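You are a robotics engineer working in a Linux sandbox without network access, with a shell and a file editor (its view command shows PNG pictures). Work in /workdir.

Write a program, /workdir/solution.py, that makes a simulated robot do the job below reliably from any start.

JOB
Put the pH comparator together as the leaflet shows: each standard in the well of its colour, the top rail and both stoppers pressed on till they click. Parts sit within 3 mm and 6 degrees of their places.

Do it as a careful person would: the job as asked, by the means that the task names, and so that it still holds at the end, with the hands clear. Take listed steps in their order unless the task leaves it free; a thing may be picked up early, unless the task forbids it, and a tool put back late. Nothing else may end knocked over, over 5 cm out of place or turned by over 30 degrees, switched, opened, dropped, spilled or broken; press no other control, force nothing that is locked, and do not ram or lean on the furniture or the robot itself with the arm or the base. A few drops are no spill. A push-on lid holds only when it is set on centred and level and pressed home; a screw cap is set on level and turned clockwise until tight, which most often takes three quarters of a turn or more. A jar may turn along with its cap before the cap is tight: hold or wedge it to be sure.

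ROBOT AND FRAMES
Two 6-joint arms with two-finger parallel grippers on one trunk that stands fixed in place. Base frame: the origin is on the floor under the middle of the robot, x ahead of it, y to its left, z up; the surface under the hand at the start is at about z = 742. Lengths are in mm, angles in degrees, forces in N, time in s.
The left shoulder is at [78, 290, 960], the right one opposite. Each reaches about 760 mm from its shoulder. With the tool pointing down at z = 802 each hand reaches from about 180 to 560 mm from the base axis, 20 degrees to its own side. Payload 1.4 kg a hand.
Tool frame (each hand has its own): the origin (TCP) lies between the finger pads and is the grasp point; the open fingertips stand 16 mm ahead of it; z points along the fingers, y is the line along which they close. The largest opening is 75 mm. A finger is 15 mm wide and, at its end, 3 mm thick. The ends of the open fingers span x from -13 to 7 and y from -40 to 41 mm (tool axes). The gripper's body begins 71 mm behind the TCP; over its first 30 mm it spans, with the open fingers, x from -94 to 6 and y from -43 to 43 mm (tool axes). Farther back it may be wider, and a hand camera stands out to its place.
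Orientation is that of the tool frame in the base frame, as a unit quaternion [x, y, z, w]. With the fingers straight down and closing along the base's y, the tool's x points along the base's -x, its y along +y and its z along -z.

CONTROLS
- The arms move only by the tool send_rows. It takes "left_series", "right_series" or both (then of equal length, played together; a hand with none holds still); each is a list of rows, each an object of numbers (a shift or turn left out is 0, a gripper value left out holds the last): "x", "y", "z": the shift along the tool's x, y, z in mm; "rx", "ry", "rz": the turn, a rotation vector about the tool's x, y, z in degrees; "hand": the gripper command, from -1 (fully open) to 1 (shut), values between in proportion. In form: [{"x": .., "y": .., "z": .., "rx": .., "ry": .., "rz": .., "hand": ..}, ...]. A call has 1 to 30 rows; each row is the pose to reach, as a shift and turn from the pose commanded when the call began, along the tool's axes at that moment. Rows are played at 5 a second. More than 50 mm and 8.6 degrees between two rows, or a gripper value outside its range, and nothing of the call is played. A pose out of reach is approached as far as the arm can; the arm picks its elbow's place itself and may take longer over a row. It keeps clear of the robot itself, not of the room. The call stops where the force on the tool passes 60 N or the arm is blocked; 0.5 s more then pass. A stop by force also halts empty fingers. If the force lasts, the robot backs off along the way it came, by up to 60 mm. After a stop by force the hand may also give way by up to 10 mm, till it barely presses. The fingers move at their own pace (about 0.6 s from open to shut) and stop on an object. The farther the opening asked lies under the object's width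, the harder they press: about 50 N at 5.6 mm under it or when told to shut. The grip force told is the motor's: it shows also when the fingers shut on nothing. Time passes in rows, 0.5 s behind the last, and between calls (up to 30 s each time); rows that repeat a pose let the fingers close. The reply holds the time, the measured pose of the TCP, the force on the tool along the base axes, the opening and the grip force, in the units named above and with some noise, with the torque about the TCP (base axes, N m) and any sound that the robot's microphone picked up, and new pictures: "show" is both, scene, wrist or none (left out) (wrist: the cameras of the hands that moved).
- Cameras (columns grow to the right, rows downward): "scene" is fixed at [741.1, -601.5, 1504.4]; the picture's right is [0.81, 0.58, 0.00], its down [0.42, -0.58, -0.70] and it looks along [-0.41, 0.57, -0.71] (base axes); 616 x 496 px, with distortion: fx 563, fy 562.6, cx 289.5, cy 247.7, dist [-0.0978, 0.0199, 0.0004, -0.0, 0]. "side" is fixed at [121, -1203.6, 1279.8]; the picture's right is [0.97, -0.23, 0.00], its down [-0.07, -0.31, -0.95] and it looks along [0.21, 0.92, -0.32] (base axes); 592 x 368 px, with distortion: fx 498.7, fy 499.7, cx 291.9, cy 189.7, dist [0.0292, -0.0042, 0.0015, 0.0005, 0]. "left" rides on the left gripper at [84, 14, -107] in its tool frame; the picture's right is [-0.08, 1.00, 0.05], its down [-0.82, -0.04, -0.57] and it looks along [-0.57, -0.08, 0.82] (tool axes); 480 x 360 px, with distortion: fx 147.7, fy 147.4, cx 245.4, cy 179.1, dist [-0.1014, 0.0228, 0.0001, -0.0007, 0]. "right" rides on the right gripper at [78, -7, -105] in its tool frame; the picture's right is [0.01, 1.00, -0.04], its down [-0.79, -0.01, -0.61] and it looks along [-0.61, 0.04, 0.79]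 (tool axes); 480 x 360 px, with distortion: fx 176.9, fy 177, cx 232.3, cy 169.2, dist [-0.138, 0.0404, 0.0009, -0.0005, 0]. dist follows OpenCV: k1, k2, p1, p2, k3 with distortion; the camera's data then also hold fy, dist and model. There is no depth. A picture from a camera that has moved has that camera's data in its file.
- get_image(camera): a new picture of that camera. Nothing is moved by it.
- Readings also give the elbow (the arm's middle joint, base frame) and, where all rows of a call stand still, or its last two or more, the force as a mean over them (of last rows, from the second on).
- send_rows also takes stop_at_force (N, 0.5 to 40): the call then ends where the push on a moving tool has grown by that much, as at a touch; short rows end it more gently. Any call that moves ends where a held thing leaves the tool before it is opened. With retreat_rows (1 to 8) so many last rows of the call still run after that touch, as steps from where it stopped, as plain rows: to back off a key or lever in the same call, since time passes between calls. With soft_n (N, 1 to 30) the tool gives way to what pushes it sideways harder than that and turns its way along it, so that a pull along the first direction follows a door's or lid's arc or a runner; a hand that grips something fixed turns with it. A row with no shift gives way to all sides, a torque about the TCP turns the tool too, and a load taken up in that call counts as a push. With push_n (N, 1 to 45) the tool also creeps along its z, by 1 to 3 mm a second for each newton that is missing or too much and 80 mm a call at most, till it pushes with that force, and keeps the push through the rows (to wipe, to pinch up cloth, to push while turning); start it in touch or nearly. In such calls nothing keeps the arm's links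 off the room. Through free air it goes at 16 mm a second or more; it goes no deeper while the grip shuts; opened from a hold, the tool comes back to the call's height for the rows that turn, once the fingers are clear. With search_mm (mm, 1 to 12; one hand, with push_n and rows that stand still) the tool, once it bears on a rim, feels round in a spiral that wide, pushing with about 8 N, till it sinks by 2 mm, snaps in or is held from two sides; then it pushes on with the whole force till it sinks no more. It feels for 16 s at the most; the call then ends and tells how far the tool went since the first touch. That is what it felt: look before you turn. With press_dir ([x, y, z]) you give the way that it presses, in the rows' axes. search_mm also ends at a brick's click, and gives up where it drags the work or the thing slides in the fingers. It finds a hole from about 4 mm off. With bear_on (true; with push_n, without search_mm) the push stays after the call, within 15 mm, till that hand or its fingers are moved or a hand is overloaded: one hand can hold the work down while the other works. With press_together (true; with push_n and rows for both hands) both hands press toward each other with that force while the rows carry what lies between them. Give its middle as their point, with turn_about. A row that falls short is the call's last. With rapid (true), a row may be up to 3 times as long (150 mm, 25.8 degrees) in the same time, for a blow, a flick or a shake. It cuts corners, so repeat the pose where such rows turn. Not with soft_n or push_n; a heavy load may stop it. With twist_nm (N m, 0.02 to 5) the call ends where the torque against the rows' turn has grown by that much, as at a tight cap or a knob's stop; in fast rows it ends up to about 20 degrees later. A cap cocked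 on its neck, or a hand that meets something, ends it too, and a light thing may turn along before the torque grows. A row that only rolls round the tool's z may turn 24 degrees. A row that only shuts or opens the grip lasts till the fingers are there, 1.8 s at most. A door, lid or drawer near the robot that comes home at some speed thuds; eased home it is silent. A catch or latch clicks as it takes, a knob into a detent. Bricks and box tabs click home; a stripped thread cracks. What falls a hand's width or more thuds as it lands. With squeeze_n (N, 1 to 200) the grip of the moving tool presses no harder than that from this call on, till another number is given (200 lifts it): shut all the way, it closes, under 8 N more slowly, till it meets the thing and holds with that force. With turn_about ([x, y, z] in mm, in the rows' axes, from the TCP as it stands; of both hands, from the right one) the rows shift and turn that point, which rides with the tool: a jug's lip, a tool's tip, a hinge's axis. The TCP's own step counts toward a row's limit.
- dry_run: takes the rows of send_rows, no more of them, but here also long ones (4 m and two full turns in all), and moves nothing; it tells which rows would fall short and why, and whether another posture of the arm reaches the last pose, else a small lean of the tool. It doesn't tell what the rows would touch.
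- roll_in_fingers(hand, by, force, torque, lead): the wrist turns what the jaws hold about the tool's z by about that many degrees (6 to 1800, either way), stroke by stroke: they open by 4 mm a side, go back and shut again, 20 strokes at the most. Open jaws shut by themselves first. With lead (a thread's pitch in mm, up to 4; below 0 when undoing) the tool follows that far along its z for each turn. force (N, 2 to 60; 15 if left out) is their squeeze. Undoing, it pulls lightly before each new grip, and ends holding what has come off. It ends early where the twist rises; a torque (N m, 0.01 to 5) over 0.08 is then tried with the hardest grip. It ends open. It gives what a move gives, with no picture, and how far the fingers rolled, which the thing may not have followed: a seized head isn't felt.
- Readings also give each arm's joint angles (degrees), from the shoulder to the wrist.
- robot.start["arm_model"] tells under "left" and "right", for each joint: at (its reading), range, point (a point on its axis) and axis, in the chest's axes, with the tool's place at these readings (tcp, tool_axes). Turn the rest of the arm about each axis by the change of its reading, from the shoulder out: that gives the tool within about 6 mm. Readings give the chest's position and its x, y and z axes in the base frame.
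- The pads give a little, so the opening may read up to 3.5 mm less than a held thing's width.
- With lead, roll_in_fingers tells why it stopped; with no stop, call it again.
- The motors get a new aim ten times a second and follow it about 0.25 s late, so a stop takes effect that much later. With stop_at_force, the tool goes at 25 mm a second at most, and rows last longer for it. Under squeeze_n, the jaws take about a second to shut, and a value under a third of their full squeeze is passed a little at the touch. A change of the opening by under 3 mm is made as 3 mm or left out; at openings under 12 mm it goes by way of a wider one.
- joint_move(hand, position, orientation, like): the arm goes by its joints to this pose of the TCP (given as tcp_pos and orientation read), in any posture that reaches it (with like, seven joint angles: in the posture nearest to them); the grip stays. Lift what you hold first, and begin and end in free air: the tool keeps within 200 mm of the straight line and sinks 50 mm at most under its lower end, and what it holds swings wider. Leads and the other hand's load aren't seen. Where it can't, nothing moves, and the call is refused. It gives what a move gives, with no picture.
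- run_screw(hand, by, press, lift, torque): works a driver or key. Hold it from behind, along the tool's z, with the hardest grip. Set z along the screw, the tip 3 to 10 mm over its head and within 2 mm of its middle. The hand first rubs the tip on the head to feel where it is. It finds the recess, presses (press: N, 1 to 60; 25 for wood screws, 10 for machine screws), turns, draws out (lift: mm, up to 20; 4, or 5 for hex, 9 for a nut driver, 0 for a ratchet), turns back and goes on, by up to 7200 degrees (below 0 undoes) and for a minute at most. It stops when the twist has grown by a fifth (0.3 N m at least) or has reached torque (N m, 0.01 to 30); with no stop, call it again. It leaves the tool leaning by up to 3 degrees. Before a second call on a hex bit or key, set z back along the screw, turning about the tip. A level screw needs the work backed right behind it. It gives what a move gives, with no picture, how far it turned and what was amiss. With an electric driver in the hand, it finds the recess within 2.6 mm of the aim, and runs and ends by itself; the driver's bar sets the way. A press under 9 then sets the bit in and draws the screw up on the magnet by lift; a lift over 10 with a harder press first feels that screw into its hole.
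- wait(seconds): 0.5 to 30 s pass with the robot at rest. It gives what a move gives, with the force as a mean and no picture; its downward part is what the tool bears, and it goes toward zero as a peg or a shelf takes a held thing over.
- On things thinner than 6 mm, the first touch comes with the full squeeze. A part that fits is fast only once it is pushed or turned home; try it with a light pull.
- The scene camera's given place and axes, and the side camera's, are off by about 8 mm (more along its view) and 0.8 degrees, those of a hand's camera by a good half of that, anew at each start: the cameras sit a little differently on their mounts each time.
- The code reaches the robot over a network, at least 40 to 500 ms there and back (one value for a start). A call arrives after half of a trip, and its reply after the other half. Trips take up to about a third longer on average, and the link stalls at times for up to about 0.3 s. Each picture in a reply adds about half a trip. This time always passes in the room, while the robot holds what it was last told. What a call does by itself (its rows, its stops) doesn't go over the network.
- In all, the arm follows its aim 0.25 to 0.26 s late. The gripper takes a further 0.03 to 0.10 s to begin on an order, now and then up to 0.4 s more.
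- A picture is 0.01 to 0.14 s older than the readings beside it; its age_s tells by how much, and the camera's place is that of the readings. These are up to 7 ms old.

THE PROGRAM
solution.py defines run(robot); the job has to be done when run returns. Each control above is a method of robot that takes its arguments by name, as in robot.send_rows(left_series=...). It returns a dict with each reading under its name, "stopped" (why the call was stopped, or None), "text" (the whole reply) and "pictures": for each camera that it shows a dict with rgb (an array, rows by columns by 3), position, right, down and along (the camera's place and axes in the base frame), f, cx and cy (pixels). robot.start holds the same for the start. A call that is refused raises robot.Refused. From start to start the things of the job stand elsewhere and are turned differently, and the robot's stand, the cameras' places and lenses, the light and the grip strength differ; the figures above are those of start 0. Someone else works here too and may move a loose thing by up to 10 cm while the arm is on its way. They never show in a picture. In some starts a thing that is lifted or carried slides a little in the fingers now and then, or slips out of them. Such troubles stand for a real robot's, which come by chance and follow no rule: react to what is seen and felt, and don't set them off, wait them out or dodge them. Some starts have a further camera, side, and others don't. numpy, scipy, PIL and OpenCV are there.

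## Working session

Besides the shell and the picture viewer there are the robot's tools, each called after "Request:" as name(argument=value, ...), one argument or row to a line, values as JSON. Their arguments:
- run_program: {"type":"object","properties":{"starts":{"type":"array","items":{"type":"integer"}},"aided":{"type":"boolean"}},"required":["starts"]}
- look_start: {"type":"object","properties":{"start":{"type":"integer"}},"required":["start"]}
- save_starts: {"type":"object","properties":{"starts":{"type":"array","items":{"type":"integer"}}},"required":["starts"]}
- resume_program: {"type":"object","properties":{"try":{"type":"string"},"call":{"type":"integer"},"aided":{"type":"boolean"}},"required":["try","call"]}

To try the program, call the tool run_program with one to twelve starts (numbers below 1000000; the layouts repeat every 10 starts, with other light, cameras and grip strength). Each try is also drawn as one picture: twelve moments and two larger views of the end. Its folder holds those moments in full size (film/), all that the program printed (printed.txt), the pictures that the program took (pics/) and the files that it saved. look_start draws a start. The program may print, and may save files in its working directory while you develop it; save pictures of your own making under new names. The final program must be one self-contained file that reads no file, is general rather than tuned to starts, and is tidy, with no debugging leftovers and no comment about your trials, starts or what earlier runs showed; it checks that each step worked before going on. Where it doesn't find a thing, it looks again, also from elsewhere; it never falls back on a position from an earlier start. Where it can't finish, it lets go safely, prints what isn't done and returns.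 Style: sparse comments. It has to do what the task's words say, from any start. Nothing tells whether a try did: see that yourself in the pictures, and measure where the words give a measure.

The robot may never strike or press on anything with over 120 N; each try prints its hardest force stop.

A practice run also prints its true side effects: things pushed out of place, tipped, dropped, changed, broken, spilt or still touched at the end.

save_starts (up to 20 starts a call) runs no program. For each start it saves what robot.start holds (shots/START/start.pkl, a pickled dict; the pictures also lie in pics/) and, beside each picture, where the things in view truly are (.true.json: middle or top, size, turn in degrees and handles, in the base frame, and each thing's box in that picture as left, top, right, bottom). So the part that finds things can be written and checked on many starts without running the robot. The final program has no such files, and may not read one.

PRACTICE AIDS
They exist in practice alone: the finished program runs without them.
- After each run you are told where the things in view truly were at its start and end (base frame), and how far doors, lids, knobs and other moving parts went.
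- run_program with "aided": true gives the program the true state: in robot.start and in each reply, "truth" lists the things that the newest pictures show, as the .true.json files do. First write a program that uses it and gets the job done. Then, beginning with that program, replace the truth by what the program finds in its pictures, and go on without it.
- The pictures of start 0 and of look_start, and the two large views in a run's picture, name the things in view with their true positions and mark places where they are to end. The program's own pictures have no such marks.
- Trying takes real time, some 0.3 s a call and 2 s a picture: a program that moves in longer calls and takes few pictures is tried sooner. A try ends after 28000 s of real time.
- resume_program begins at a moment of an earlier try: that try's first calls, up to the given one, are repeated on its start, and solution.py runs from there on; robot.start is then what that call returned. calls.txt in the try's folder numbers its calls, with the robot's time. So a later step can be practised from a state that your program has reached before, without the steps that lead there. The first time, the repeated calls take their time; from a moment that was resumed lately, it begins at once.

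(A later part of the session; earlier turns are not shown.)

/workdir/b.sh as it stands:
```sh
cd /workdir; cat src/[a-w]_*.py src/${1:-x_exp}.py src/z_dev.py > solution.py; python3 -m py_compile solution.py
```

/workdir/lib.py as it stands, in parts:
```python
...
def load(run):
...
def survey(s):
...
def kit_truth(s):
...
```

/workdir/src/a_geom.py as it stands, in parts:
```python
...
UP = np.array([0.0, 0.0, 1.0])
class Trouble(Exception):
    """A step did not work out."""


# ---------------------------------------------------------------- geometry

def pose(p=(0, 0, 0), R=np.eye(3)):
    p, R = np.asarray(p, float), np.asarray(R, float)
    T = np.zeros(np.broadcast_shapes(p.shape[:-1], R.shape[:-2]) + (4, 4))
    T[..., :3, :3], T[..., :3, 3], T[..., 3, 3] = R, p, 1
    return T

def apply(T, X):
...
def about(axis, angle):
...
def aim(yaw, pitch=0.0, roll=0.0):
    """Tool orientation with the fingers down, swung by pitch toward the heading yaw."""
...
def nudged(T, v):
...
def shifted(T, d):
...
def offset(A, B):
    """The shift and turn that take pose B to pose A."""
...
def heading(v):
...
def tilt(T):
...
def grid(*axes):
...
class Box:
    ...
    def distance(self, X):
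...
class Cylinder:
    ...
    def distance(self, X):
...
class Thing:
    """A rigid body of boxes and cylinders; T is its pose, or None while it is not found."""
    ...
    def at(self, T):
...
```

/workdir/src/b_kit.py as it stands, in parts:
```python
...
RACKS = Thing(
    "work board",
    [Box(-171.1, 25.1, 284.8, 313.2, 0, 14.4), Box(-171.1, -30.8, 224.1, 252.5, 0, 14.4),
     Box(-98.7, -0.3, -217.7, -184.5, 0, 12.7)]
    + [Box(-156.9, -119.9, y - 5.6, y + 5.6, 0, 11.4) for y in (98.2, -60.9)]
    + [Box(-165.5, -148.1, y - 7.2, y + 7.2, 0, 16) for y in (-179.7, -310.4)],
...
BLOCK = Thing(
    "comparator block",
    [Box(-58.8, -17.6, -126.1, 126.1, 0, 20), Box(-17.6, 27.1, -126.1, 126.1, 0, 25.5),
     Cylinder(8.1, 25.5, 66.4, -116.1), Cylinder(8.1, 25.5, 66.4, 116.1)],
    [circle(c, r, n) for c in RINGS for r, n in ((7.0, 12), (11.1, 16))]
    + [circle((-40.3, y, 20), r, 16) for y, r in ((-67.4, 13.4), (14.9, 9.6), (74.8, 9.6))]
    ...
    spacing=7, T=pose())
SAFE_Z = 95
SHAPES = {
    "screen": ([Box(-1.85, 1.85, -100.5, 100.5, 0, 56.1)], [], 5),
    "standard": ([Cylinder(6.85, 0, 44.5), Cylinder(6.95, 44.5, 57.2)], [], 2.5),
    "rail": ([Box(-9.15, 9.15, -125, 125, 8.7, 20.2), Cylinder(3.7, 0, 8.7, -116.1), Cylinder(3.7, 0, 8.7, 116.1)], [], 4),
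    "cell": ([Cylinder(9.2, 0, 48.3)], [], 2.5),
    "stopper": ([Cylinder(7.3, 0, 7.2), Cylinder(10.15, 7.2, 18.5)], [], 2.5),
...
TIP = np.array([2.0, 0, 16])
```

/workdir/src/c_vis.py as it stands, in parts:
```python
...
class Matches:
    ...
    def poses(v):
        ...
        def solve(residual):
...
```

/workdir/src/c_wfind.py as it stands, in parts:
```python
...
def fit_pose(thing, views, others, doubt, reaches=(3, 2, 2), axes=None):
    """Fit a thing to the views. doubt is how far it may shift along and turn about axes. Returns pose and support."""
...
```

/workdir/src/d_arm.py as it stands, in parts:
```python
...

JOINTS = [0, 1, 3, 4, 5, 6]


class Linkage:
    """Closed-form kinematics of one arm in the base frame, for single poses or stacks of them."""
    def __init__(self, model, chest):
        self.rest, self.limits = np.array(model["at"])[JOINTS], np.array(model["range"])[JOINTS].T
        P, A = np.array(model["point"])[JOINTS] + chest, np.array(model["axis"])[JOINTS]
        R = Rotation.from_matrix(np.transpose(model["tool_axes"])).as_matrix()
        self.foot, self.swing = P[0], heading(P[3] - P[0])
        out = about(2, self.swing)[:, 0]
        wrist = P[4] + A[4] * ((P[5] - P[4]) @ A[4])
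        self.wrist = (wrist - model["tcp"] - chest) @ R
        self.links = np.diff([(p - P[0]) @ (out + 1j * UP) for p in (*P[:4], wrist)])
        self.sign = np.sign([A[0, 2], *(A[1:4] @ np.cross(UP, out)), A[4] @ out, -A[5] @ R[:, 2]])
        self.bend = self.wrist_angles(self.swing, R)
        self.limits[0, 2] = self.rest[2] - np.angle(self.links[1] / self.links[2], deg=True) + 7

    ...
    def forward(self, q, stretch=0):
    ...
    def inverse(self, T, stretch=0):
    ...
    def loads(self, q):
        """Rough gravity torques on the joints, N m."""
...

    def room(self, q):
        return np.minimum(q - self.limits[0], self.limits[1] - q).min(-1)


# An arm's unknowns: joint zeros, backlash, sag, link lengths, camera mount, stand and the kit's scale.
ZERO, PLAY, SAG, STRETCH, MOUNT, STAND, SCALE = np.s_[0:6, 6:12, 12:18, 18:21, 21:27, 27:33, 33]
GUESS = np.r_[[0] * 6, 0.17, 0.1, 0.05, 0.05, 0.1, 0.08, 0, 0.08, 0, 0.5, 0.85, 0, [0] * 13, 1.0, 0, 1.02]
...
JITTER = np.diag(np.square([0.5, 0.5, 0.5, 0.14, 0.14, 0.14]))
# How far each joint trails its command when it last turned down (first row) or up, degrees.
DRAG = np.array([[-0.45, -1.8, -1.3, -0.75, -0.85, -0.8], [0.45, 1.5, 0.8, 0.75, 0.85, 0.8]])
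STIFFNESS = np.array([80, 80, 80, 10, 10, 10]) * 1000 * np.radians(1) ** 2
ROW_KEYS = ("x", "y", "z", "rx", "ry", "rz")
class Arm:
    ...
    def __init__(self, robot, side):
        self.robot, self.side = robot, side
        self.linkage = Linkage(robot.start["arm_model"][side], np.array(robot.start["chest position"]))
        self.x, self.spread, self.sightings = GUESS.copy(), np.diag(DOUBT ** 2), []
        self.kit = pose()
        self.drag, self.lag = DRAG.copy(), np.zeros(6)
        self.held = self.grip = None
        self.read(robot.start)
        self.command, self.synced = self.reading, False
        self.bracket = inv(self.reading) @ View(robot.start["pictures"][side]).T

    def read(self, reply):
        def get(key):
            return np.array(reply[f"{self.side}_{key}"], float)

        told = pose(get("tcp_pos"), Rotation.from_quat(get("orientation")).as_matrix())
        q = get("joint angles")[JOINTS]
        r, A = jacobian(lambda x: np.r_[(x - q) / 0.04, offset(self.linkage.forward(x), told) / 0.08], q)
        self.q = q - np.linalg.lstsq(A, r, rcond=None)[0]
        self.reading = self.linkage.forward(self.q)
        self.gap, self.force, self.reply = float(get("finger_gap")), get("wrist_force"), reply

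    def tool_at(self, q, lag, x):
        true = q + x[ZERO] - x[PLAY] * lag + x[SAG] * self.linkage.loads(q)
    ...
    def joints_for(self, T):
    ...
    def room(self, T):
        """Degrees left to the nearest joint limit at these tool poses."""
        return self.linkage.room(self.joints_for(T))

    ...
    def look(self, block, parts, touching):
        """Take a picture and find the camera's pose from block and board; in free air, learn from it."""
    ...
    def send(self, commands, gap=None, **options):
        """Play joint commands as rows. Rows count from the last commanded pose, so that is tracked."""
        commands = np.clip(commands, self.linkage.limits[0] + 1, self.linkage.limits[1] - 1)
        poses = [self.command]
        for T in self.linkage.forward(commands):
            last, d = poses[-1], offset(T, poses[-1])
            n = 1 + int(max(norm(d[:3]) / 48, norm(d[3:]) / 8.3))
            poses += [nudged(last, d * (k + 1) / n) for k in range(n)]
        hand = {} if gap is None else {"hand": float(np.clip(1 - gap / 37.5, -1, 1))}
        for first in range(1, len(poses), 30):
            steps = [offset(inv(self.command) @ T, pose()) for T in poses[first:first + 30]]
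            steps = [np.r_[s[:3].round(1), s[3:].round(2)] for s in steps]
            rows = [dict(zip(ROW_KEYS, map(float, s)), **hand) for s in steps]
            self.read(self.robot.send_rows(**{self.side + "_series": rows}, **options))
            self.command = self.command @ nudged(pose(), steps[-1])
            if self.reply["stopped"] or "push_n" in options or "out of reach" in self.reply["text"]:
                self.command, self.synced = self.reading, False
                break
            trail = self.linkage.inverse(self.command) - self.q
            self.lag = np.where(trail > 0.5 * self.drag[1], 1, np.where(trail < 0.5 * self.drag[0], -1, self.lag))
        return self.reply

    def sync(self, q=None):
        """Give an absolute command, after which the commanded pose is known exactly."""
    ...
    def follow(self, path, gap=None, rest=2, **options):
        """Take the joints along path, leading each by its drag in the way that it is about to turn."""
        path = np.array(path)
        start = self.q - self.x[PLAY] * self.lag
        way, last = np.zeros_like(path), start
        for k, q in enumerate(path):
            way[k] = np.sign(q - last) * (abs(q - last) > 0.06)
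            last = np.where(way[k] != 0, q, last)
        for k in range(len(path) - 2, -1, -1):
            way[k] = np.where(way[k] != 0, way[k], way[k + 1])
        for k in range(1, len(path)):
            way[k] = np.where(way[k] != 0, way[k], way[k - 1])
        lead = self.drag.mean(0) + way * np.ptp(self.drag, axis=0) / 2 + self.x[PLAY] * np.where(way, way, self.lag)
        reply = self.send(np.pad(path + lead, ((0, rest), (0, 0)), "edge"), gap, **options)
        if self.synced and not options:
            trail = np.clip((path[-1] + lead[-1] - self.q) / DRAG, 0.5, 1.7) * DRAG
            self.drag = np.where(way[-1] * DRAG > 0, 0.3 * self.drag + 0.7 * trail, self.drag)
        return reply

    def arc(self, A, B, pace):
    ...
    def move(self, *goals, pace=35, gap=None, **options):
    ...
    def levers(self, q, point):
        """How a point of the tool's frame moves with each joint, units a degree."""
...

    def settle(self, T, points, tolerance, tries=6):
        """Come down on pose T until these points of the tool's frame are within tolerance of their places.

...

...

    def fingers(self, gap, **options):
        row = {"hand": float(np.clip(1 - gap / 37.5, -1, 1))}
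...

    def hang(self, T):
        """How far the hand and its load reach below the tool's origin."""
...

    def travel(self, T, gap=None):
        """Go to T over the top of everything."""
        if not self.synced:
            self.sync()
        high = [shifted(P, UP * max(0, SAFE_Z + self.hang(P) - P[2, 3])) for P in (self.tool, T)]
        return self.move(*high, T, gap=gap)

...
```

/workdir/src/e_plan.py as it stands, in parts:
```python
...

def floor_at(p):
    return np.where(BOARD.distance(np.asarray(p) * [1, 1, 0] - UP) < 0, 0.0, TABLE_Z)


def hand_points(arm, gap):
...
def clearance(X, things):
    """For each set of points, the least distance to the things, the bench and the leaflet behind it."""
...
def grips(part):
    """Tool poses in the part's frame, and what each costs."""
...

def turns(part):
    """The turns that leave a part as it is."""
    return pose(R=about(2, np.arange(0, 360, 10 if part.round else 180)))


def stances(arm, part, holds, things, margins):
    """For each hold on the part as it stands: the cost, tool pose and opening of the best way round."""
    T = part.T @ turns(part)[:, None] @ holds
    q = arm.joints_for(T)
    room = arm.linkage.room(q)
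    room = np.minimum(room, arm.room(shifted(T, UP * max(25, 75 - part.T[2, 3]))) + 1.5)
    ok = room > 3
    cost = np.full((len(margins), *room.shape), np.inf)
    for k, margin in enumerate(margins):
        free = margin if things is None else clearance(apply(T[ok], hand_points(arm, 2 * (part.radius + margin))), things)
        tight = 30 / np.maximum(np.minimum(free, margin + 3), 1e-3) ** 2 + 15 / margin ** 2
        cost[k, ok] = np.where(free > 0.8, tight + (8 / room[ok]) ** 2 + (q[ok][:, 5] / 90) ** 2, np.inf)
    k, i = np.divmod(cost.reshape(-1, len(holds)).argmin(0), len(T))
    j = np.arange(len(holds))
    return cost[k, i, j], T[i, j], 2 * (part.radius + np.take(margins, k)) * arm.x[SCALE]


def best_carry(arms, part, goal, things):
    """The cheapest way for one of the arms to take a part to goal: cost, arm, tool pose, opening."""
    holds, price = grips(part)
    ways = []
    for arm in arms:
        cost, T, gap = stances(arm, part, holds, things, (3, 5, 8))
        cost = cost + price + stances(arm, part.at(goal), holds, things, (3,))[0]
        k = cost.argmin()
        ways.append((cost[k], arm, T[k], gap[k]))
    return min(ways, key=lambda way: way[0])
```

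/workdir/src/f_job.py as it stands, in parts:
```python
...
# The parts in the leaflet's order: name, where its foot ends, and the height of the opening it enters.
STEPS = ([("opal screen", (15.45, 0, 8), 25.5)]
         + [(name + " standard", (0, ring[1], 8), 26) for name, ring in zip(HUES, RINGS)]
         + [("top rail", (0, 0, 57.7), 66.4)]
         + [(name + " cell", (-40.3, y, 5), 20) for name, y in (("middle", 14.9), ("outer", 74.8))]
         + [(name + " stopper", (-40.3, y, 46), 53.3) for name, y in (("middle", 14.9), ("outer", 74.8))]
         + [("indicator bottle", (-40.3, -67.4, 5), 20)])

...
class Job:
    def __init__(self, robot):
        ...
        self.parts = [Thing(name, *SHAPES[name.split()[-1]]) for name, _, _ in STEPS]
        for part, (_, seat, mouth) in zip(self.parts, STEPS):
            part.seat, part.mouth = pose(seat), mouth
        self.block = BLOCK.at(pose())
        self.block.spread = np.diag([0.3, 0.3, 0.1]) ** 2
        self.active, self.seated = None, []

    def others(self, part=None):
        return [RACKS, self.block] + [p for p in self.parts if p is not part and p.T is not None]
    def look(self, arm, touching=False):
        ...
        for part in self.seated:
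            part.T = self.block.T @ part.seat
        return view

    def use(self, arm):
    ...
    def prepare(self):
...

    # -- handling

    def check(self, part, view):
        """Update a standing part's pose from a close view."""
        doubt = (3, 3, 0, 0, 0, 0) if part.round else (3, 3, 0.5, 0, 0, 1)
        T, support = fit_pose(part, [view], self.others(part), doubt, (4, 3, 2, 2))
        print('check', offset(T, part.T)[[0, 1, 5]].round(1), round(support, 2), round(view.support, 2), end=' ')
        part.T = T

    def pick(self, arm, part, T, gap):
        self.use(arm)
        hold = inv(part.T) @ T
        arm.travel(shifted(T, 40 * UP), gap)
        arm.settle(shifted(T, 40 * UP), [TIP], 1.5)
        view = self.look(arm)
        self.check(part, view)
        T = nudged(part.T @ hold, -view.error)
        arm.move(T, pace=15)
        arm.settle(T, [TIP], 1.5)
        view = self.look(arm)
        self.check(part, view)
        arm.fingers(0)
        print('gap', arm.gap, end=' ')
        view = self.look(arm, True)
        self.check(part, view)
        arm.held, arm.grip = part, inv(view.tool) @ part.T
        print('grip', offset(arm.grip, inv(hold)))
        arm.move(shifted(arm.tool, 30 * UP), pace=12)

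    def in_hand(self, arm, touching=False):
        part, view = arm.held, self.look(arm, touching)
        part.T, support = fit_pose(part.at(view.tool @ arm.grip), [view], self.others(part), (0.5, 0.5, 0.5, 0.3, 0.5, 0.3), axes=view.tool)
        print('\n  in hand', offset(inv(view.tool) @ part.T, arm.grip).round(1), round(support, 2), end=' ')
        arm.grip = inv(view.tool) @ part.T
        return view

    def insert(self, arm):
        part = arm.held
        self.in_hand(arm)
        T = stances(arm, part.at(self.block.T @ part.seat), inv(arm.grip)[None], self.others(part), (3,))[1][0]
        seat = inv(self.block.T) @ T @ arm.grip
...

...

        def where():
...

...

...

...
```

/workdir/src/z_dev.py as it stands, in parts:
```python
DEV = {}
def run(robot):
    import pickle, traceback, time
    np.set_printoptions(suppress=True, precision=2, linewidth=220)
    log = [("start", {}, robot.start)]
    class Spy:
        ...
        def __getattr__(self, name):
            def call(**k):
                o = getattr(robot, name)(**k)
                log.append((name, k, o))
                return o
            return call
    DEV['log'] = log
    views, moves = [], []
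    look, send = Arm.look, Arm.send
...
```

```bash
cd /workdir && cat > t.py <<'E'
from lib import *
from scipy.optimize import differential_evolution as de
L=pickle.load(open('runs/014_start3/log.pkl','rb')); N=L['notes']
bad=np.array(['body' in n[4] for n in N]); T=np.array([n[1] for n in N]); q=np.array([n[2] for n in N])
def dist(p):
    X=apply(T,[(p[0],0,p[1]),(-44,p[2],p[3]),(-44,-p[2],p[3])]); X[...,1]=abs(X[...,1])
    return np.minimum(np.minimum(Box(-200,p[4],0,p[5],p[6],p[7]).distance(X)-50, norm(X-[60,300,p[8]],axis=-1)-p[9]),norm(X[...,:2],axis=-1)-p[10]).min(1)
def loss(p):
    d=dist(p); return np.logaddexp(0,d[bad]/3).sum()+np.logaddexp(0,-d[~bad]/3).sum()
r=de(loss,[(60,130),(-150,-70),(20,100),(-130,-60),(40,170),(280,460),(700,880),(800,940),(900,1000),(50,200),(0,200)],seed=0,maxiter=150,tol=1e-3)
print(r.x.round(),r.fun); d=dist(r.x); print(np.sort(d[bad])[-10:].round(),np.sort(d[~bad])[:12].round(),(d[~bad]<20).sum())
E
python3 t.py
```

```text
[  60. -150.   38.  -60.  148.  417.  780.  875.  980.  103.   24.] 73.64136225455363
[ 1.  4.  6.  6.  7. 13. 15. 15. 26. 50.] [-7. -6. -6. -5. -4. -3. -3. -3. -2. -1. -1. -0.] 44
```

```bash
cd /workdir && python3 - <<'E'
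import re
p='src/d_arm.py'; s=open(p).read()
s=s.replace('''JOINTS = [0, 1, 3, 4, 5, 6]
''','''JOINTS = [0, 1, 3, 4, 5, 6]
TRUNK = Box(-200, 148, -417, 417, -180, -85)
HULL = [(60, 0, -150), (75, 0, -110), (-44, 38, -60), (-44, -38, -60)]
''')
s=s.replace('''        self.foot, self.swing = P[0], heading(P[3] - P[0])''','''        self.chest, self.foot, self.swing = chest, P[0], heading(P[3] - P[0])''')
s=s.replace('''    def room(self, q):
        return np.minimum(q - self.limits[0], self.limits[1] - q).min(-1)
''','''    def room(self, q):
        """Degrees left to the nearest joint limit, or fewer where the hand nears the trunk or its shoulder."""
        X = apply(self.forward(q), HULL)
        free = np.minimum(TRUNK.distance(X - self.chest) - 55, norm(X - self.foot - 60 * UP, axis=-1) - 108)
        return np.minimum(np.minimum(q - self.limits[0], self.limits[1] - q).min(-1), free.min(-1) / 3)
''')
s=s.replace('''        """Degrees left to the nearest joint limit at these tool poses."""
''','')
open(p,'w').write(s)
p='src/f_job.py'; s=open(p).read()
s=s.replace('(15.45, 0, 8)','(15.45, 0, 7.5)').replace('ring[1], 8)','ring[1], 7.5)').replace('57.7','57.5').replace('y, 5), 20','y, 7.5), 20').replace('y, 46), 53.3','y, 49), 55.8').replace('-67.4, 5)','-67.4, 7.5)')
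open(p,'w').write(s)
E
cat > t.py <<'E'
from lib import *
V,arms=survey(3); arms=list(arms.values())
def need(name,seat,mouth):
    part=Thing(name,*SHAPES[name]); holds,price=grips(part)
    for lean in range(0,46,3):
        pin=pose((0,0,part.height-8))
        G=pose((seat,0,mouth-(2 if lean else 12)))@pin@pose(R=about(1,-lean))@inv(pin)
        best=min((stances(a,part.at(G),holds,[RACKS,BLOCK],(3,))[0]+price).min() for a in arms)
        if best<1e3: return lean
    return 99
for s in (1,2,3,9,7):
    V,A=survey(s); arms=list(A.values()); print(s,need('screen',15.45,25.5),need('rail',0,66.4),[a.x[ZERO].round(1) for a in arms])
for a in arms: a.x=GUESS.copy()
for d in (560,600,625):
  for yaw in (-12,0,14):
    out=[]
    for lat in (-160,-110,-60,-10,30):
        for a in arms: a.kit=pose(R=about(2,yaw))@pose((d+16,lat,745))
        out.append((need('screen',15.45,25.5),need('rail',0,66.4)))
    print(d,yaw,out)
E
time python3 t.py
```

```text
1 3 0 [array([-1.4,  0.1,  0. , -0.7, -5.4, -1.7]), array([-0.2,  0.2,  0. ,  3.8,  1.8,  4. ])]
2 6 0 [array([ 0.4, -0.1, -0.1,  1.7,  1.1,  0.3]), array([ 0.2,  0.2,  0.3,  1.4,  1.2, -1.9])]
3 12 6 [array([-0.4, -0.2,  0.5, -0.8, -0.3,  1.7]), array([-0.1,  0.5,  0.3,  1.4, -1.1,  3.5])]
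9 6 0 [array([-0.7, -0.1, -0. ,  1.3,  0.3,  0.6]), array([-0. , -0.1,  0.6,  1. , -1.7, -1.7])]
7 0 0 [array([-1. , -0.1,  0.8,  4.4, -0.4, -0.9]), array([-0.2, -1. ,  0.2, -2.1, -1.4,  2.2])]
560 -12 [(0, 0), (0, 0), (0, 0), (0, 0), (0, 0)]
560 0 [(3, 0), (3, 0), (3, 0), (3, 0), (3, 0)]
560 14 [(0, 0), (0, 0), (0, 0), (0, 0), (0, 0)]
600 -12 [(0, 0), (0, 0), (0, 0), (0, 0), (0, 0)]
600 0 [(15, 9), (15, 9), (15, 9), (15, 9), (15, 9)]
600 14 [(3, 0), (0, 0), (0, 0), (0, 0), (0, 0)]
625 -12 [(6, 0), (6, 0), (6, 0), (6, 0), (6, 0)]
625 0 [(21, 15), (21, 15), (21, 15), (21, 15), (21, 15)]
625 14 [(12, 6), (6, 0), (3, 0), (3, 0), (3, 0)]
real	0m2.015s
user	0m2.086s
sys	0m0.100s
```

```bash
cd /workdir && cp -r src dev/src_ctx2 && python3 - <<'E'
p='src/d_arm.py'; s=open(p).read()
def rep(a,b):
    global s
    assert s.count(a)==1,(s.count(a),a)
    s=s.replace(a,b)
rep('''# How far each joint trails its command when it last turned down (first row) or up, degrees.
DRAG = np.array([[-0.45, -1.8, -1.3, -0.75, -0.85, -0.8], [0.45, 1.5, 0.8, 0.75, 0.85, 0.8]])
''','''# How far each joint trails its command, in degrees: by itself, and more for each N m that it bears.
DRAG, LOAD_DRAG = np.array([[0.42, 0.47, 0.68, 0.8, 0.86, 0.8], [0, 0.12, 0.05, 0, 1.15, 0]])
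''')
rep('''        self.drag, self.lag = DRAG.copy(), np.zeros(6)
        self.held = self.grip = None
''','''        self.trim, self.lag = np.zeros(6), np.zeros(6)
        self.held = self.grip = None
        self.snapped = False
''')
rep('''float(get("finger_gap")), get("wrist_force"), reply
''','''float(get("finger_gap")), get("wrist_force"), reply
        self.snapped |= any(row.startswith("heard") and ("snap" in row or "click" in row) for row in reply["text"].splitlines())
''')
rep('''            if self.reply["stopped"] or "push_n" in options or "out of reach" in self.reply["text"]:
                self.command, self.synced = self.reading, False
                break
            trail = self.linkage.inverse(self.command) - self.q
            self.lag = np.where(trail > 0.5 * self.drag[1], 1, np.where(trail < 0.5 * self.drag[0], -1, self.lag))
        return self.reply
''','''            if self.reply["stopped"] or "out of reach" in self.reply["text"]:
                self.command, self.synced = self.reading, False
                break
            trail = self.linkage.inverse(self.command) - self.q
            self.lag = np.where(abs(trail) > 0.5 * self.drag(self.q), np.sign(trail), self.lag)
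        return self.reply

    def drag(self, q):
        return DRAG + LOAD_DRAG * abs(self.linkage.loads(q))
''')
rep('''        lead = self.drag.mean(0) + way * np.ptp(self.drag, axis=0) / 2 + self.x[PLAY] * np.where(way, way, self.lag)
        reply = self.send(np.pad(path + lead, ((0, rest), (0, 0)), "edge"), gap, **options)
        if self.synced and not options:
            trail = np.clip((path[-1] + lead[-1] - self.q) / DRAG, 0.5, 1.7) * DRAG
            self.drag = np.where(way[-1] * DRAG > 0, 0.3 * self.drag + 0.7 * trail, self.drag)
        return reply
''','''        lead = self.trim + way * self.drag(path) + self.x[PLAY] * np.where(way, way, self.lag)
        return self.send(np.pad(path + lead, ((0, rest), (0, 0)), "edge"), gap, **options)
''')
a=s.index('    def settle('); b=s.index('    def fingers(')
s=s[:a]+'''    def settle(self, T, points, tolerance, tries=8):
        """Come down on pose T until these points of the tool's frame are within tolerance of their places.

        Small corrections make the joints stick and jump, so each try lifts off and brings all of them in sliding.
        """
        q = self.joints_for(T)
        J = self.levers(q, np.mean(points, axis=0))
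        rise = np.r_[0, self.joints_for(shifted(T, 18 * UP))[1:3] - q[1:3], 0, 0, 0]
        back = np.copysign(np.maximum(abs(rise), 1.1), rise)
        back[3:5] -= np.clip(np.linalg.solve(J[:2, 3:5], J[:2] @ back), -6, 6)
        for k in range(tries):
            miss = norm((apply(T, points) - apply(self.tool, points)) * [1, 1, 0.6], axis=1).max()
            print(round(miss, 1), end=' ')  # DBG
            if miss < tolerance * (1 + 0.1 * k) or not self.synced:
                break
            self.follow(np.r_[np.linspace(self.q, q + back, 4)[1:], np.linspace(q + back, q, 5)])
            self.trim = np.clip(self.trim + (q - self.q + self.x[PLAY] * self.lag) / min(k + 1, 2), -2, 2)

    def press(self, point, most):
        """Bear straight down with a point of the tool, harder and harder until something snaps, then ease off."""
        start = last = self.linkage.inverse(self.command)
        for force in range(4, most + 1, 4):
            command = start - force * self.levers(self.q, point)[2] / STIFFNESS
            self.send(np.pad(np.linspace(last, command, 4)[1:], ((0, 1), (0, 0)), "edge"))
            print('   ', self.force, apply(self.tool, point).round(1), self.snapped)  # DBG
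            last = command
            if self.snapped or not self.synced:
                break
        if self.synced:
            self.send(np.linspace(last, start, 5)[1:])

'''+s[b:]
rep('''            self.sync()
        high =''','''            self.sync()
        self.trim = np.zeros(6)
        high =''')
open(p,'w').write(s)

p='src/e_plan.py'; s=open(p).read()
s=s[:s.index('def turns(')]+'''def turns(part):
    """The turns that leave a part as it is."""
    return pose(R=about(2, np.arange(0, 360, 10 if part.round else 180)))


def stance_costs(arm, part, T, shifts, margin, things):
    """What tool poses cost with the fingers margin clear of the part. They must stay in reach when shifted."""
    q = arm.joints_for(T)
    room = np.min([arm.linkage.room(q)] + [arm.room(shifted(T, d)) + 1.5 for d in shifts], axis=0)
    ok, cost = room > 3, np.full(room.shape, np.inf)
    free = clearance(apply(T[ok], hand_points(arm, 2 * (part.radius + margin))), things)
    tight = 30 / np.clip(free, 1e-3, margin + 3) ** 2 + 15 / margin ** 2
    cost[ok] = np.where(free > 0.8, tight + (8 / room[ok]) ** 2 + (q[ok][:, 5] / 90) ** 2, np.inf)
    return cost


def takings(arm, part, holds, things):
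    """For each hold on the part as it lies: the cost, tool pose and opening of the best way round."""
    T, margins = part.T @ turns(part)[:, None] @ holds, (3, 5, 8)
    cost = np.concatenate([stance_costs(arm, part, T, [75 * UP], margin, things) for margin in margins])
    k, i = np.divmod(cost.argmin(0), len(T))
    return cost.min(0), T[i, np.arange(len(holds))], 2 * (part.radius + np.take(margins, k)) * arm.x[SCALE]


def landings(arm, part, spot, holds, things):
    """For each hold: the cost of bringing the part to a spot, and how it is best turned there.

    A long part that is out of reach upright may enter leaning toward the robot, to be pushed upright after.
    """
    leans = np.arange(0, 1 if part.round or not spot.depth else 28, 3)
    local = (pose(np.outer(leans > 0, (spot.depth - 3) * UP), about(1, -leans))[:, None] @ turns(part)).reshape(-1, 4, 4)
    P, lean = spot.T @ local[:, None], tilt(local)[:, None]
    shifts = [(SAFE_Z - P[..., 2:3, 3]) * UP, (spot.T[:3, 2] - P[..., :3, 2]) * part.height]
    cost = stance_costs(arm, part, P @ holds, shifts, 3, things) + 4 * (lean > 1) + lean / 3
    return cost.min(0), local[cost.argmin(0), :3, :3]


def best_carry(arms, part, spots, things):
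    """For each spot, the cheapest way for one of the arms to take the part there: cost, arm, tool pose, opening."""
    holds, price = grips(part)
    ways = [(np.inf, None, None, None)] * len(spots)
    for arm in arms:
        cost, T, gap = takings(arm, part, holds, things)
        ok = np.flatnonzero(cost < np.inf)
        for n, spot in enumerate(spots if len(ok) else ()):
            total = (cost + price)[ok] + landings(arm, part, spot, holds[ok], things)[0]
            if total.min() < ways[n][0]:
                ways[n] = total.min(), arm, T[ok[total.argmin()]], gap[ok[total.argmin()]]
    return ways
'''
s=s.replace('''def floor_at(p):''','''class Spot:
    """A place for a part on the block or the board, at some depth under the opening that leads to it."""

    def __init__(self, base, local, depth=0):
        self.base, self.local, self.depth = base, local, depth

    @property
    def T(self):
        return self.base.T @ self.local


def floor_at(p):''')
open(p,'w').write(s)
E
cat > t.py <<'E'
from lib import *
def world(s):
    parts=[]
    for n,p,yaw in kit_truth(s):
        k=n.split()[-1]; t=Thing(n,*SHAPES[k]); t.T=pose(p,about(2,0 if t.round else yaw)); parts.append(t)
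    return parts
def plan(arms,parts,quiet=False):
    out=[]
    todo=list(parts)
    for name,seat,mouth in STEPS:
        c=[p for p in todo if p.name==name or (p.kind in('cell','stopper') and p.kind in name)]
        if not c: continue
        part=c[0]; todo.remove(part); spot=Spot(BLOCK,pose(seat),mouth-seat[2]); things=[RACKS,BLOCK]+[p for p in parts if p is not part]
        cost,arm,T,gap=best_carry(arms,part,[spot],things)[0]
        if arm is None: out.append(name[:4]+':--'+''.join(a.side[0] for a in arms if takings(a,part,grips(part)[0],things)[0].min()<1e9))
        elif not part.round or cost>12:
            h=inv(part.T)@T; R=landings(arm,part,spot,h[None],things)[1][0]
            out.append(f'{name[:4]}:{arm.side[0]}{cost:.0f} p{180-tilt(T):.0f}'+(f' y{h[1,3]:.0f} l{tilt(R):.0f}' if not part.round else ''))
        part.T=spot.T
    return ' | '.join(out)
if __name__=='__main__':
  for s in range(10):
    V,A=survey(s); print(s,plan(list(A.values()),world(s)))
  arms=list(A.values())
  for a in arms: a.x=GUESS.copy()
  rng=np.random.default_rng(0)
  for d,yaw,lat in [(620,0,-150),(620,0,20),(620,14,20),(620,7,20),(620,-12,-160),(620,-12,20),(450,14,20),(450,14,-150),(450,-12,20),(450,-12,-150),(450,0,0)]:
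    for a in arms: a.kit=pose(R=about(2,yaw))@pose((d+16,lat,745))
    s=rng.integers(10); print(d,yaw,lat,s,plan(arms,world(s)))
E
cp t.py pl.py; time python3 pl.py
```

```text
0 opal:r5 p21 y4 l0 | top :r7 p8 y-16 l0
1 opal:l16 p39 y34 l9 | top :l12 p27 y20 l9
2 opal:r13 p21 y4 l12 | yell:--l | top :r11 p21 y-19 l6
3 opal:r19 p27 y19 l27 | purp:--l | top :l25 p39 y-97 l9
4 opal:l7 p39 y34 l0 | top :l9 p15 y-12 l3
5 opal:r12 p21 y4 l9 | top :r10 p27 y-5 l3
6 opal:l7 p39 y34 l0 | top :l9 p15 y3 l3
7 opal:r6 p27 y4 l0 | top :r9 p0 y-15 l0
8 opal:r5 p15 y-3 l0 | top :r9 p15 y12 l3
9 opal:r12 p21 y4 l9 | teal:--l | top :r10 p21 y-4 l6
620 0 -150 8 opal:r16 p21 y4 l21 | blue:--l | red :--l | top :r15 p21 y11 l18
620 0 20 6 opal:r21 p39 y-34 l27 | purp:--l | top :l17 p33 y21 l21
620 14 20 5 opal:l13 p39 y19 l6 | top :l12 p27 y20 l6 | oute:--r | oute:l29 p45
620 7 20 2 opal:l17 p45 y35 l12 | top :l14 p27 y20 l15 | midd:--r
620 -12 -160 3 opal:r12 p21 y4 l9 | blue:--l | top :r23 p27 y-95 l6
620 -12 20 0 opal:r15 p33 y-4 l15 | blue:--l | teal:--l | gree:--l | yell:--l | oran:--l | red :l13 p50 | top :r13 p33 y-21 l9
450 14 20 0 opal:l4 p21 y4 l0 | purp:l21 p0 | blue:l15 p10 | top :l6 p0 y0 l0
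450 14 -150 0 opal:r7 p33 y4 l0 | top :r8 p0 y-0 l0
450 -12 20 1 opal:r6 p15 y-3 l0 | top :r8 p0 y-30 l0
450 -12 -150 8 opal:r5 p8 y-12 l0 | top :r7 p0 y15 l0
450 0 0 6 opal:r5 p21 y-4 l0 | top :l8 p8 y16 l0
real	1m43.937s
user	2m59.608s
sys	0m0.323s
```

```bash
cd /workdir && python3 - <<'E'
p='src/e_plan.py'; s=open(p).read()
s=s.replace('shifts = [(SAFE_Z - P[..., 2:3, 3]) * UP,','shifts = [(OVER_Z - P[..., 2:3, 3]) * UP,').replace('4 * (lean > 1) + lean / 3','6 * (lean > 1) + lean / 3')
s=s.replace('(spot.T[:3, 2] - P[..., :3, 2]) * part.height]','(spot.T[:3, 2] - P[..., :3, 2]) * (part.height - 8)]')
s=s.replace('[75 * UP]','[OVER_Z * UP]')
open(p,'w').write(s)
p='src/b_kit.py'; s=open(p).read()
s=s.replace('SAFE_Z = 95\n','OVER_Z, SAFE_Z = 74, 95\n')
open(p,'w').write(s)
E
export OMP_NUM_THREADS=1 OPENBLAS_NUM_THREADS=1; time python3 pl.py
```

```text
0 opal:r5 p21 y4 l0 | top :r7 p8 y-1 l0
1 opal:l17 p39 y34 l6 | top :l14 p33 y21 l6
2 opal:r14 p21 y4 l9 | yell:l19 p50 | top :r13 p21 y-4 l6
3 opal:r21 p33 y19 l24 | purp:--l | top :l27 p39 y-97 l9
4 opal:l7 p39 y34 l0 | top :l9 p0 y30 l0
5 opal:r13 p21 y19 l6 | top :r10 p10 y2 l0
6 opal:l7 p39 y34 l0 | top :l8 p8 y31 l0
7 opal:r5 p21 y4 l0 | top :r8 p0 y-15 l0
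8 opal:r5 p15 y-3 l0 | top :r9 p0 y-0 l0
9 opal:r14 p15 y3 l9 | teal:--l | top :r12 p21 y-19 l3
620 0 -150 8 opal:r18 p21 y4 l21 | blue:--l | red :l43 p50 | top :r17 p21 y11 l18
620 0 20 6 opal:r22 p33 y-34 l27 | purp:--l | top :l19 p33 y21 l21
620 14 20 5 opal:l15 p39 y19 l6 | top :l13 p33 y21 l3 | oute:--r | oute:l29 p45
620 7 20 2 opal:l19 p45 y35 l12 | top :l16 p27 y5 l15 | midd:--r
620 -12 -160 3 opal:r13 p27 y4 l6 | blue:--l | top :r25 p27 y-95 l3
620 -12 20 0 opal:r17 p27 y-19 l15 | blue:--l | teal:--l | gree:--l | yell:--l | top :r15 p33 y-21 l9
450 14 20 0 opal:l4 p21 y4 l0 | purp:l21 p0 | blue:l14 p0 | top :l6 p0 y0 l0
450 14 -150 0 opal:r6 p27 y4 l0 | top :r8 p0 y-0 l0
450 -12 20 1 opal:r6 p8 y-3 l0 | top :r7 p0 y15 l0
450 -12 -150 8 opal:r5 p8 y-12 l0 | top :r7 p0 y15 l0
450 0 0 6 opal:r4 p21 y-4 l0 | top :l8 p8 y16 l0
real	1m43.088s
user	1m42.763s
sys	0m0.292s
```

```bash
cd /workdir && python3 - <<'E'
p='src/f_job.py'; s=open(p).read()
def rep(a,b):
    global s
    assert s.count(a)==1,(s.count(a),a)
    s=s.replace(a,b)
rep('''        for part, (_, seat, mouth) in zip(self.parts, STEPS):
            part.seat, part.mouth = pose(seat), mouth
        self.block = BLOCK.at(pose())
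        self.block.spread = np.diag([0.3, 0.3, 0.1]) ** 2
''','''        self.block = BLOCK.at(pose())
        self.block.spread = np.diag([0.3, 0.3, 0.1]) ** 2
        for part, (_, foot, mouth) in zip(self.parts, STEPS):
            part.seat = Spot(self.block, pose(foot), mouth - foot[2])
''')
rep('part.T = self.block.T @ part.seat\n        return view','part.T = part.seat.T\n        return view')
s=s[:s.index('    # -- handling')]+'''    # -- handling

    def confirm(self, part, view, least):
        """Update a loose part's pose from a close view. False if it doesn't show there."""
        doubt = (3, 3, 0, 0, 0, 0) if part.round else (3, 3, 0.5, 0, 0, 1)
        T, support = fit_pose(part, [view], self.others(part), doubt, (4, 3, 2, 2))
        print('check', offset(T, part.T)[[0, 1, 5]].round(1), round(support, 2), round(view.support, 2), end=' ')  # DBG
        if support > least:
            part.T = T
        return support > least

    def pick(self, arm, part, T, gap):
        self.use(arm)
        hold = inv(part.T) @ T
        over = shifted(T, max(35, OVER_Z + 16 - T[2, 3]) * UP)
        arm.travel(over, gap)
        arm.settle(over, [TIP], 2)
        view = self.look(arm)
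        if not self.confirm(part, view, 0.22):
            raise Lost(part, "isn't where it was")
        T = nudged(part.T @ hold, -view.error)
        arm.move(shifted(T, 15 * UP), pace=15)
        arm.settle(T, [TIP], 1.3)
        arm.fingers(0)
        print('gap', arm.gap, end=' ')  # DBG
        view = self.look(arm, True)
        if not arm.clasps(part):
            arm.fingers(gap)
            arm.move(over, pace=12)
            raise Lost(part, "wasn't between the fingers")
        self.confirm(part, view, 0.2)
        arm.held, arm.grip = part, inv(view.tool) @ part.T
        print('grip', offset(arm.grip, inv(hold)))  # DBG
        arm.move(shifted(arm.tool, 30 * UP), pace=10)

    def in_hand(self, arm, touching=False):
        part, view = arm.held, self.look(arm, touching)
        if not arm.clasps(part):
            arm.held = None
            raise Lost(part, "slipped out")
        T, support = fit_pose(part.at(view.tool @ arm.grip), [view], self.others(part), (0.5, 0.5, 0.5, 0.3, 0.5, 0.3), axes=view.tool)
        print('\\n  in hand', offset(inv(view.tool) @ T, arm.grip).round(1), round(support, 2), round(view.support, 2), end=' ')  # DBG
        view.grip = inv(view.tool) @ T
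        return view

    def put(self, arm, spot):
        part, view = arm.held, self.in_hand(arm)
        R = landings(arm, part, spot, inv(arm.grip)[None], self.others(part))[1][0]
        leaning = tilt(R) > 1
        print('lean', tilt(R), end=' ')  # DBG

        def tool(height):
            return nudged(spot.T @ pose(height * UP, R) @ inv(view.grip), -view.error)

        def miss():
            return apply(inv(spot.T) @ nudged(arm.tool, view.error) @ view.grip, part.feet) - part.feet @ R.T

        over = max(OVER_Z - spot.T[2, 3], spot.depth + 12)
        arm.travel(tool(over))
        arm.settle(tool(over), apply(view.grip, part.feet), 2)
        arm.move(tool(spot.depth + 12), pace=10)
        for attempt in range(6):
            view = self.in_hand(arm)
            arm.settle(tool(spot.depth + 3), apply(view.grip, part.feet), 0.8)
            print('at', miss()[:2 - part.round].ravel().round(1), end=' ')  # DBG
            arm.move(shifted(arm.tool, -min(9, spot.depth + 5) * UP), pace=3)
            view = self.in_hand(arm, True)
            print('then', miss()[:2 - part.round].ravel().round(1), spot.depth, arm.force, end=' ')  # DBG
            if abs(miss()[:, 0]).max() < 1.8 if leaning else miss()[:, 2].max() < max(spot.depth - 2.5, 2):
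                break
            arm.move(shifted(arm.tool, 12 * UP), pace=8)
        else:
            raise Trouble(f"the {part.name} won't go in")
        if spot.depth and not leaning:
            arm.move(shifted(arm.tool, -(miss()[:, 2].max() + 3) * UP), pace=4)
        print('\\n  seated', miss()[:2 - part.round].ravel().round(1), arm.force, 'block', offset(self.block.T, pose())[[0, 1, 5]].round(1))  # DBG
        arm.held, part.T = None, spot.T
        arm.fingers(arm.gap + 7 + tilt(R) / 6)
        if leaning:
            arm.move(shifted(arm.tool, spot.T[:3, :3] @ (UP - R[:, 2]) * (part.height - 6) + [3, 0, 0]), pace=2)
            self.verify(arm, part)
        arm.move(shifted(arm.tool, 45 * UP), pace=10)

    def verify(self, arm, part):
        view = self.look(arm)
        doubt = (0.2, 0.2 if part.round else 1, 2, 0 if part.round else 1, 0, 0)
        fits = [fit_pose(part.at(shifted(part.T, z * UP)), [view], self.others(part), doubt) for z in (0, 4, 8, 12, 16)]
        T, support = max(fits, key=lambda fit: fit[1])
        print('  verify', offset(T, part.T).round(1), [round(f[1], 2) for f in np.array(fits, object)], round(view.support, 2))  # DBG
        return T

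    def press_home(self, arm, part, y):
        top = apply(part.T, (0, y, part.height))
        yaw, pitch = grid(range(-180, 180, 10), range(5, 50, 3))
        R = aim(yaw, pitch)
        T = pose(top - R @ TIP, R)
        cost = pitch + abs(arm.joints_for(T)[:, 5]) + 999 * (np.minimum(arm.room(T), arm.room(shifted(T, 30 * UP))) < 8)
        T = T[cost.argmin()]
        arm.travel(shifted(T, 20 * UP), 0)
        view = self.look(arm)
        T = nudged(T, -view.error)
        arm.settle(shifted(T, 5 * UP), [TIP], 1.3)
        arm.move(shifted(T, -1 * UP), pace=3)
        print(top)  # DBG
        arm.press(TIP, 44)
        arm.move(shifted(arm.tool, 40 * UP), pace=10)
        self.verify(arm, part)

    def route(self, part):
        """The next carry toward the part's seat: straight there, or to a spot where it can change hands."""
        things = self.others(part)
        best, spot = best_carry(self.arms, part, [part.seat], things)[0], part.seat
        if best[0] > 15 and part.round:
            spots = [Spot(self.block, pose((-40.3, 14.9, 7.5)), 12.5)] if part.kind == "standard" else []
            for relay, way in zip(spots, best_carry(self.arms, part, spots, things)):
                cost = way[0] + best_carry(self.arms, part.at(relay.T), [part.seat], things)[0][0] + 3
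                if cost < best[0]:
                    best, spot = (cost, *way[1:]), relay
        if best[1] is None:
            raise Trouble(f"no hand can take the {part.name} to its place")
        return (*best[1:], spot)

    def fit(self, part):
        while part not in self.seated:
            arm, T, gap, spot = self.route(part)
            print(part.name, arm.side, round(180 - tilt(T)), end=' ')  # DBG
            self.pick(arm, part, T, gap)
            arm.snapped = False
            self.put(arm, spot)
            if spot is part.seat:
                self.seated.append(part)
                self.verify(arm, part)
        if part.kind in ("rail", "stopper") and not arm.snapped:
            self.press_home(arm, part, 0)

'''
open(p,'w').write(s)
p='src/a_geom.py'; s=open(p).read()
rep('''    """A step did not work out."""
''','''    """A step did not work out."""


class Lost(Trouble):
    """A part is not where it was thought to be."""

    def __init__(self, part, how):
        super().__init__(f"the {part.name} {how}")
        self.part = part
''')
open(p,'w').write(s)
p='src/d_arm.py'; s=open(p).read()
rep('''    def hang(self, T):''','''    def clasps(self, part):
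        return abs(self.gap + 0.6 - 2 * part.radius * self.x[SCALE]) < 1.2 + 0.1 * part.radius

    def hang(self, T):''')
open(p,'w').write(s)
E
cat > src/x_full.py <<'E'
def main(robot):
    job = Job(robot); DEV['job'] = job
    job.prepare()
    for part in job.parts:
        job.fit(part)
    job.use(None)
E
python3 - <<'E'
p='/workdir/src/z_dev.py'; s=open(p).read()
s=s.replace('''                log.append((name, k, o))
''','''                log.append((name, k, o))
                ex = [l for l in o['text'].split('\\n') if l and not l.startswith(('left', 'right', 'chest', 'clock'))]
                if name != 'get_image' and (ex or o['stopped']): print('<<', len(log) - 1, name, o['stopped'], ex, '>>')
''').replace("np.set_printoptions(suppress=True, precision=2, linewidth=220)","np.set_printoptions(suppress=True, precision=2, linewidth=220, legacy='1.25')")
open(p,'w').write(s)
E
sh b.sh x_full
```

```text
(no output)
```

Request:
run_program(
  starts=[3,2],
)

```text
start 3: the program ran to its end; ended at 816 s after 345 calls; force stops 0; side effects: pc yellow is still touched; picture: runs/015_start3/film.png
truly, at the start (base frame, mm): green standard middle [438.0, 276.0, 782.0], turned 120.0 degrees; purple standard middle [562.0, 246.0, 782.0], turned -86.0 degrees; orange standard middle [558.0, 306.0, 782.0], turned -140.0 degrees; blue standard middle [604.0, 336.0, 782.0], turned 45.0 degrees; red standard middle [486.0, 323.0, 782.0], turned -20.0 degrees; teal standard middle [496.0, 266.0, 782.0], turned -31.0 degrees; yellow standard middle [451.0, 239.0, 782.0], turned 77.0 degrees; opal screen middle [490.0, -255.0, 781.0], turned 107.0 degrees; comparator cell middle [543.0, -324.0, 777.0], turned 74.0 degrees; comparator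 cell middle [440.0, -342.0, 770.0], turned 47.0 degrees; indicator bottle middle [630.0, -398.0, 773.0], turned 150.0 degrees; top rail middle [501.0, 215.0, 760.0], turned 6.0 degrees; cell stopper middle [526.0, -164.0, 762.0], turned 165.0 degrees; cell stopper middle [425.0, -122.0, 755.0], turned -49.0 degrees
truly, at the end (base frame, mm): green standard middle [609.0, 21.0, 789.0], turned 115.0 degrees; purple standard middle [610.0, -68.0, 789.0], turned -99.0 degrees; orange standard middle [558.0, 306.0, 782.0], turned -140.0 degrees; blue standard middle [610.0, -38.0, 789.0], turned 41.0 degrees; red standard middle [486.0, 323.0, 782.0], turned -20.0 degrees; teal standard middle [610.0, -9.0, 789.0], turned -34.0 degrees; yellow standard middle [612.0, 50.0, 818.0], turned 84.0 degrees; opal screen middle [624.0, 24.0, 798.0], turned -90.0 degrees; comparator cell middle [543.0, -324.0, 777.0], turned 74.0 degrees; comparator cell middle [440.0, -342.0, 770.0], turned 47.0 degrees; indicator bottle middle [630.0, -398.0, 773.0], turned 150.0 degrees; top rail middle [501.0, 215.0, 760.0], turned 6.0 degrees; cell stopper middle [526.0, -164.0, 762.0], turned 165.0 degrees; cell stopper middle [425.0, -122.0, 755.0], turned -49.0 degrees; comparator block middle [593.0, 21.0, 786.0], turned -90.0 degrees; brown work board middle [583.0, 11.0, 758.0], turned -86.0 degrees
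"solution.py", line 1200, in main
    job.fit(part)
    ~~~~~~~^^^^^^
  File "solution.py", line 1189, in fit
    self.put(arm, spot)
    ~~~~~~~~^^^^^^^^^^^
  File "solution.py", line 1133, in put
    raise Trouble(f"the {part.name} won't go in")
<run_path>.Trouble: the yellow standard won't go in

 cpu 39 pics 101

start 2: the program ran to its end; ended at 1215 s after 496 calls; force stops 0; side effects: none; picture: runs/015_start2/film.png
truly, at the start (base frame, mm): green standard middle [553.0, 108.0, 766.0], turned 160.0 degrees; purple standard middle [452.0, 87.0, 766.0], turned 24.0 degrees; orange standard middle [503.0, 59.0, 766.0], turned -43.0 degrees; blue standard middle [510.0, 146.0, 766.0], turned -131.0 degrees; red standard middle [566.0, 144.0, 766.0], turned 142.0 degrees; teal standard middle [464.0, 126.0, 766.0], turned 79.0 degrees; yellow standard middle [608.0, 164.0, 766.0], turned -37.0 degrees; opal screen middle [436.0, -397.0, 766.0], turned 88.0 degrees; comparator cell middle [464.0, -494.0, 762.0], turned 161.0 degrees; comparator cell middle [416.0, -218.0, 762.0], turned -73.0 degrees; indicator bottle middle [550.0, -542.0, 757.0], turned 23.0 degrees; top rail middle [453.0, -158.0, 751.0], turned 88.0 degrees; cell stopper middle [537.0, -327.0, 747.0], turned -16.0 degrees; cell stopper middle [486.0, -244.0, 747.0], turned 77.0 degrees
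truly, at the end (base frame, mm): green standard middle [625.0, -208.0, 774.0], turned 71.0 degrees; purple standard middle [553.0, -261.0, 774.0], turned -87.0 degrees; orange standard middle [673.0, -172.0, 774.0], turned -134.0 degrees; blue standard middle [577.0, -243.0, 774.0], turned 131.0 degrees; red standard middle [698.0, -155.0, 774.0], turned 70.0 degrees; teal standard middle [601.0, -226.0, 774.0], turned -17.0 degrees; yellow standard middle [649.0, -190.0, 774.0], turned -154.0 degrees; opal screen middle [637.0, -219.0, 782.0], turned -144.0 degrees; comparator cell middle [583.0, -154.0, 762.0], turned -159.0 degrees; comparator cell middle [541.0, -154.0, 762.0], turned -72.0 degrees; indicator bottle middle [550.0, -542.0, 757.0], turned 23.0 degrees; top rail middle [625.0, -208.0, 806.0], turned 36.0 degrees; cell stopper middle [537.0, -327.0, 747.0], turned -16.0 degrees; cell stopper middle [458.0, -231.0, 747.0], turned 104.0 degrees; brown work board middle [561.0, -155.0, 742.0], turned -92.0 degrees; comparator block middle [616.0, -195.0, 771.0], turned -144.0 degrees
line 1200, in main
    job.fit(part)
    ~~~~~~~^^^^^^
  File "solution.py", line 1187, in fit
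    self.pick(arm, part, T, gap)
    ~~~~~~~~~^^^^^^^^^^^^^^^^^^^
  File "solution.py", line 1080, in pick
    raise Lost(part, "isn't where it was")
<run_path>.Lost: the middle stopper isn't where it was

 cpu 45 pics 123
```

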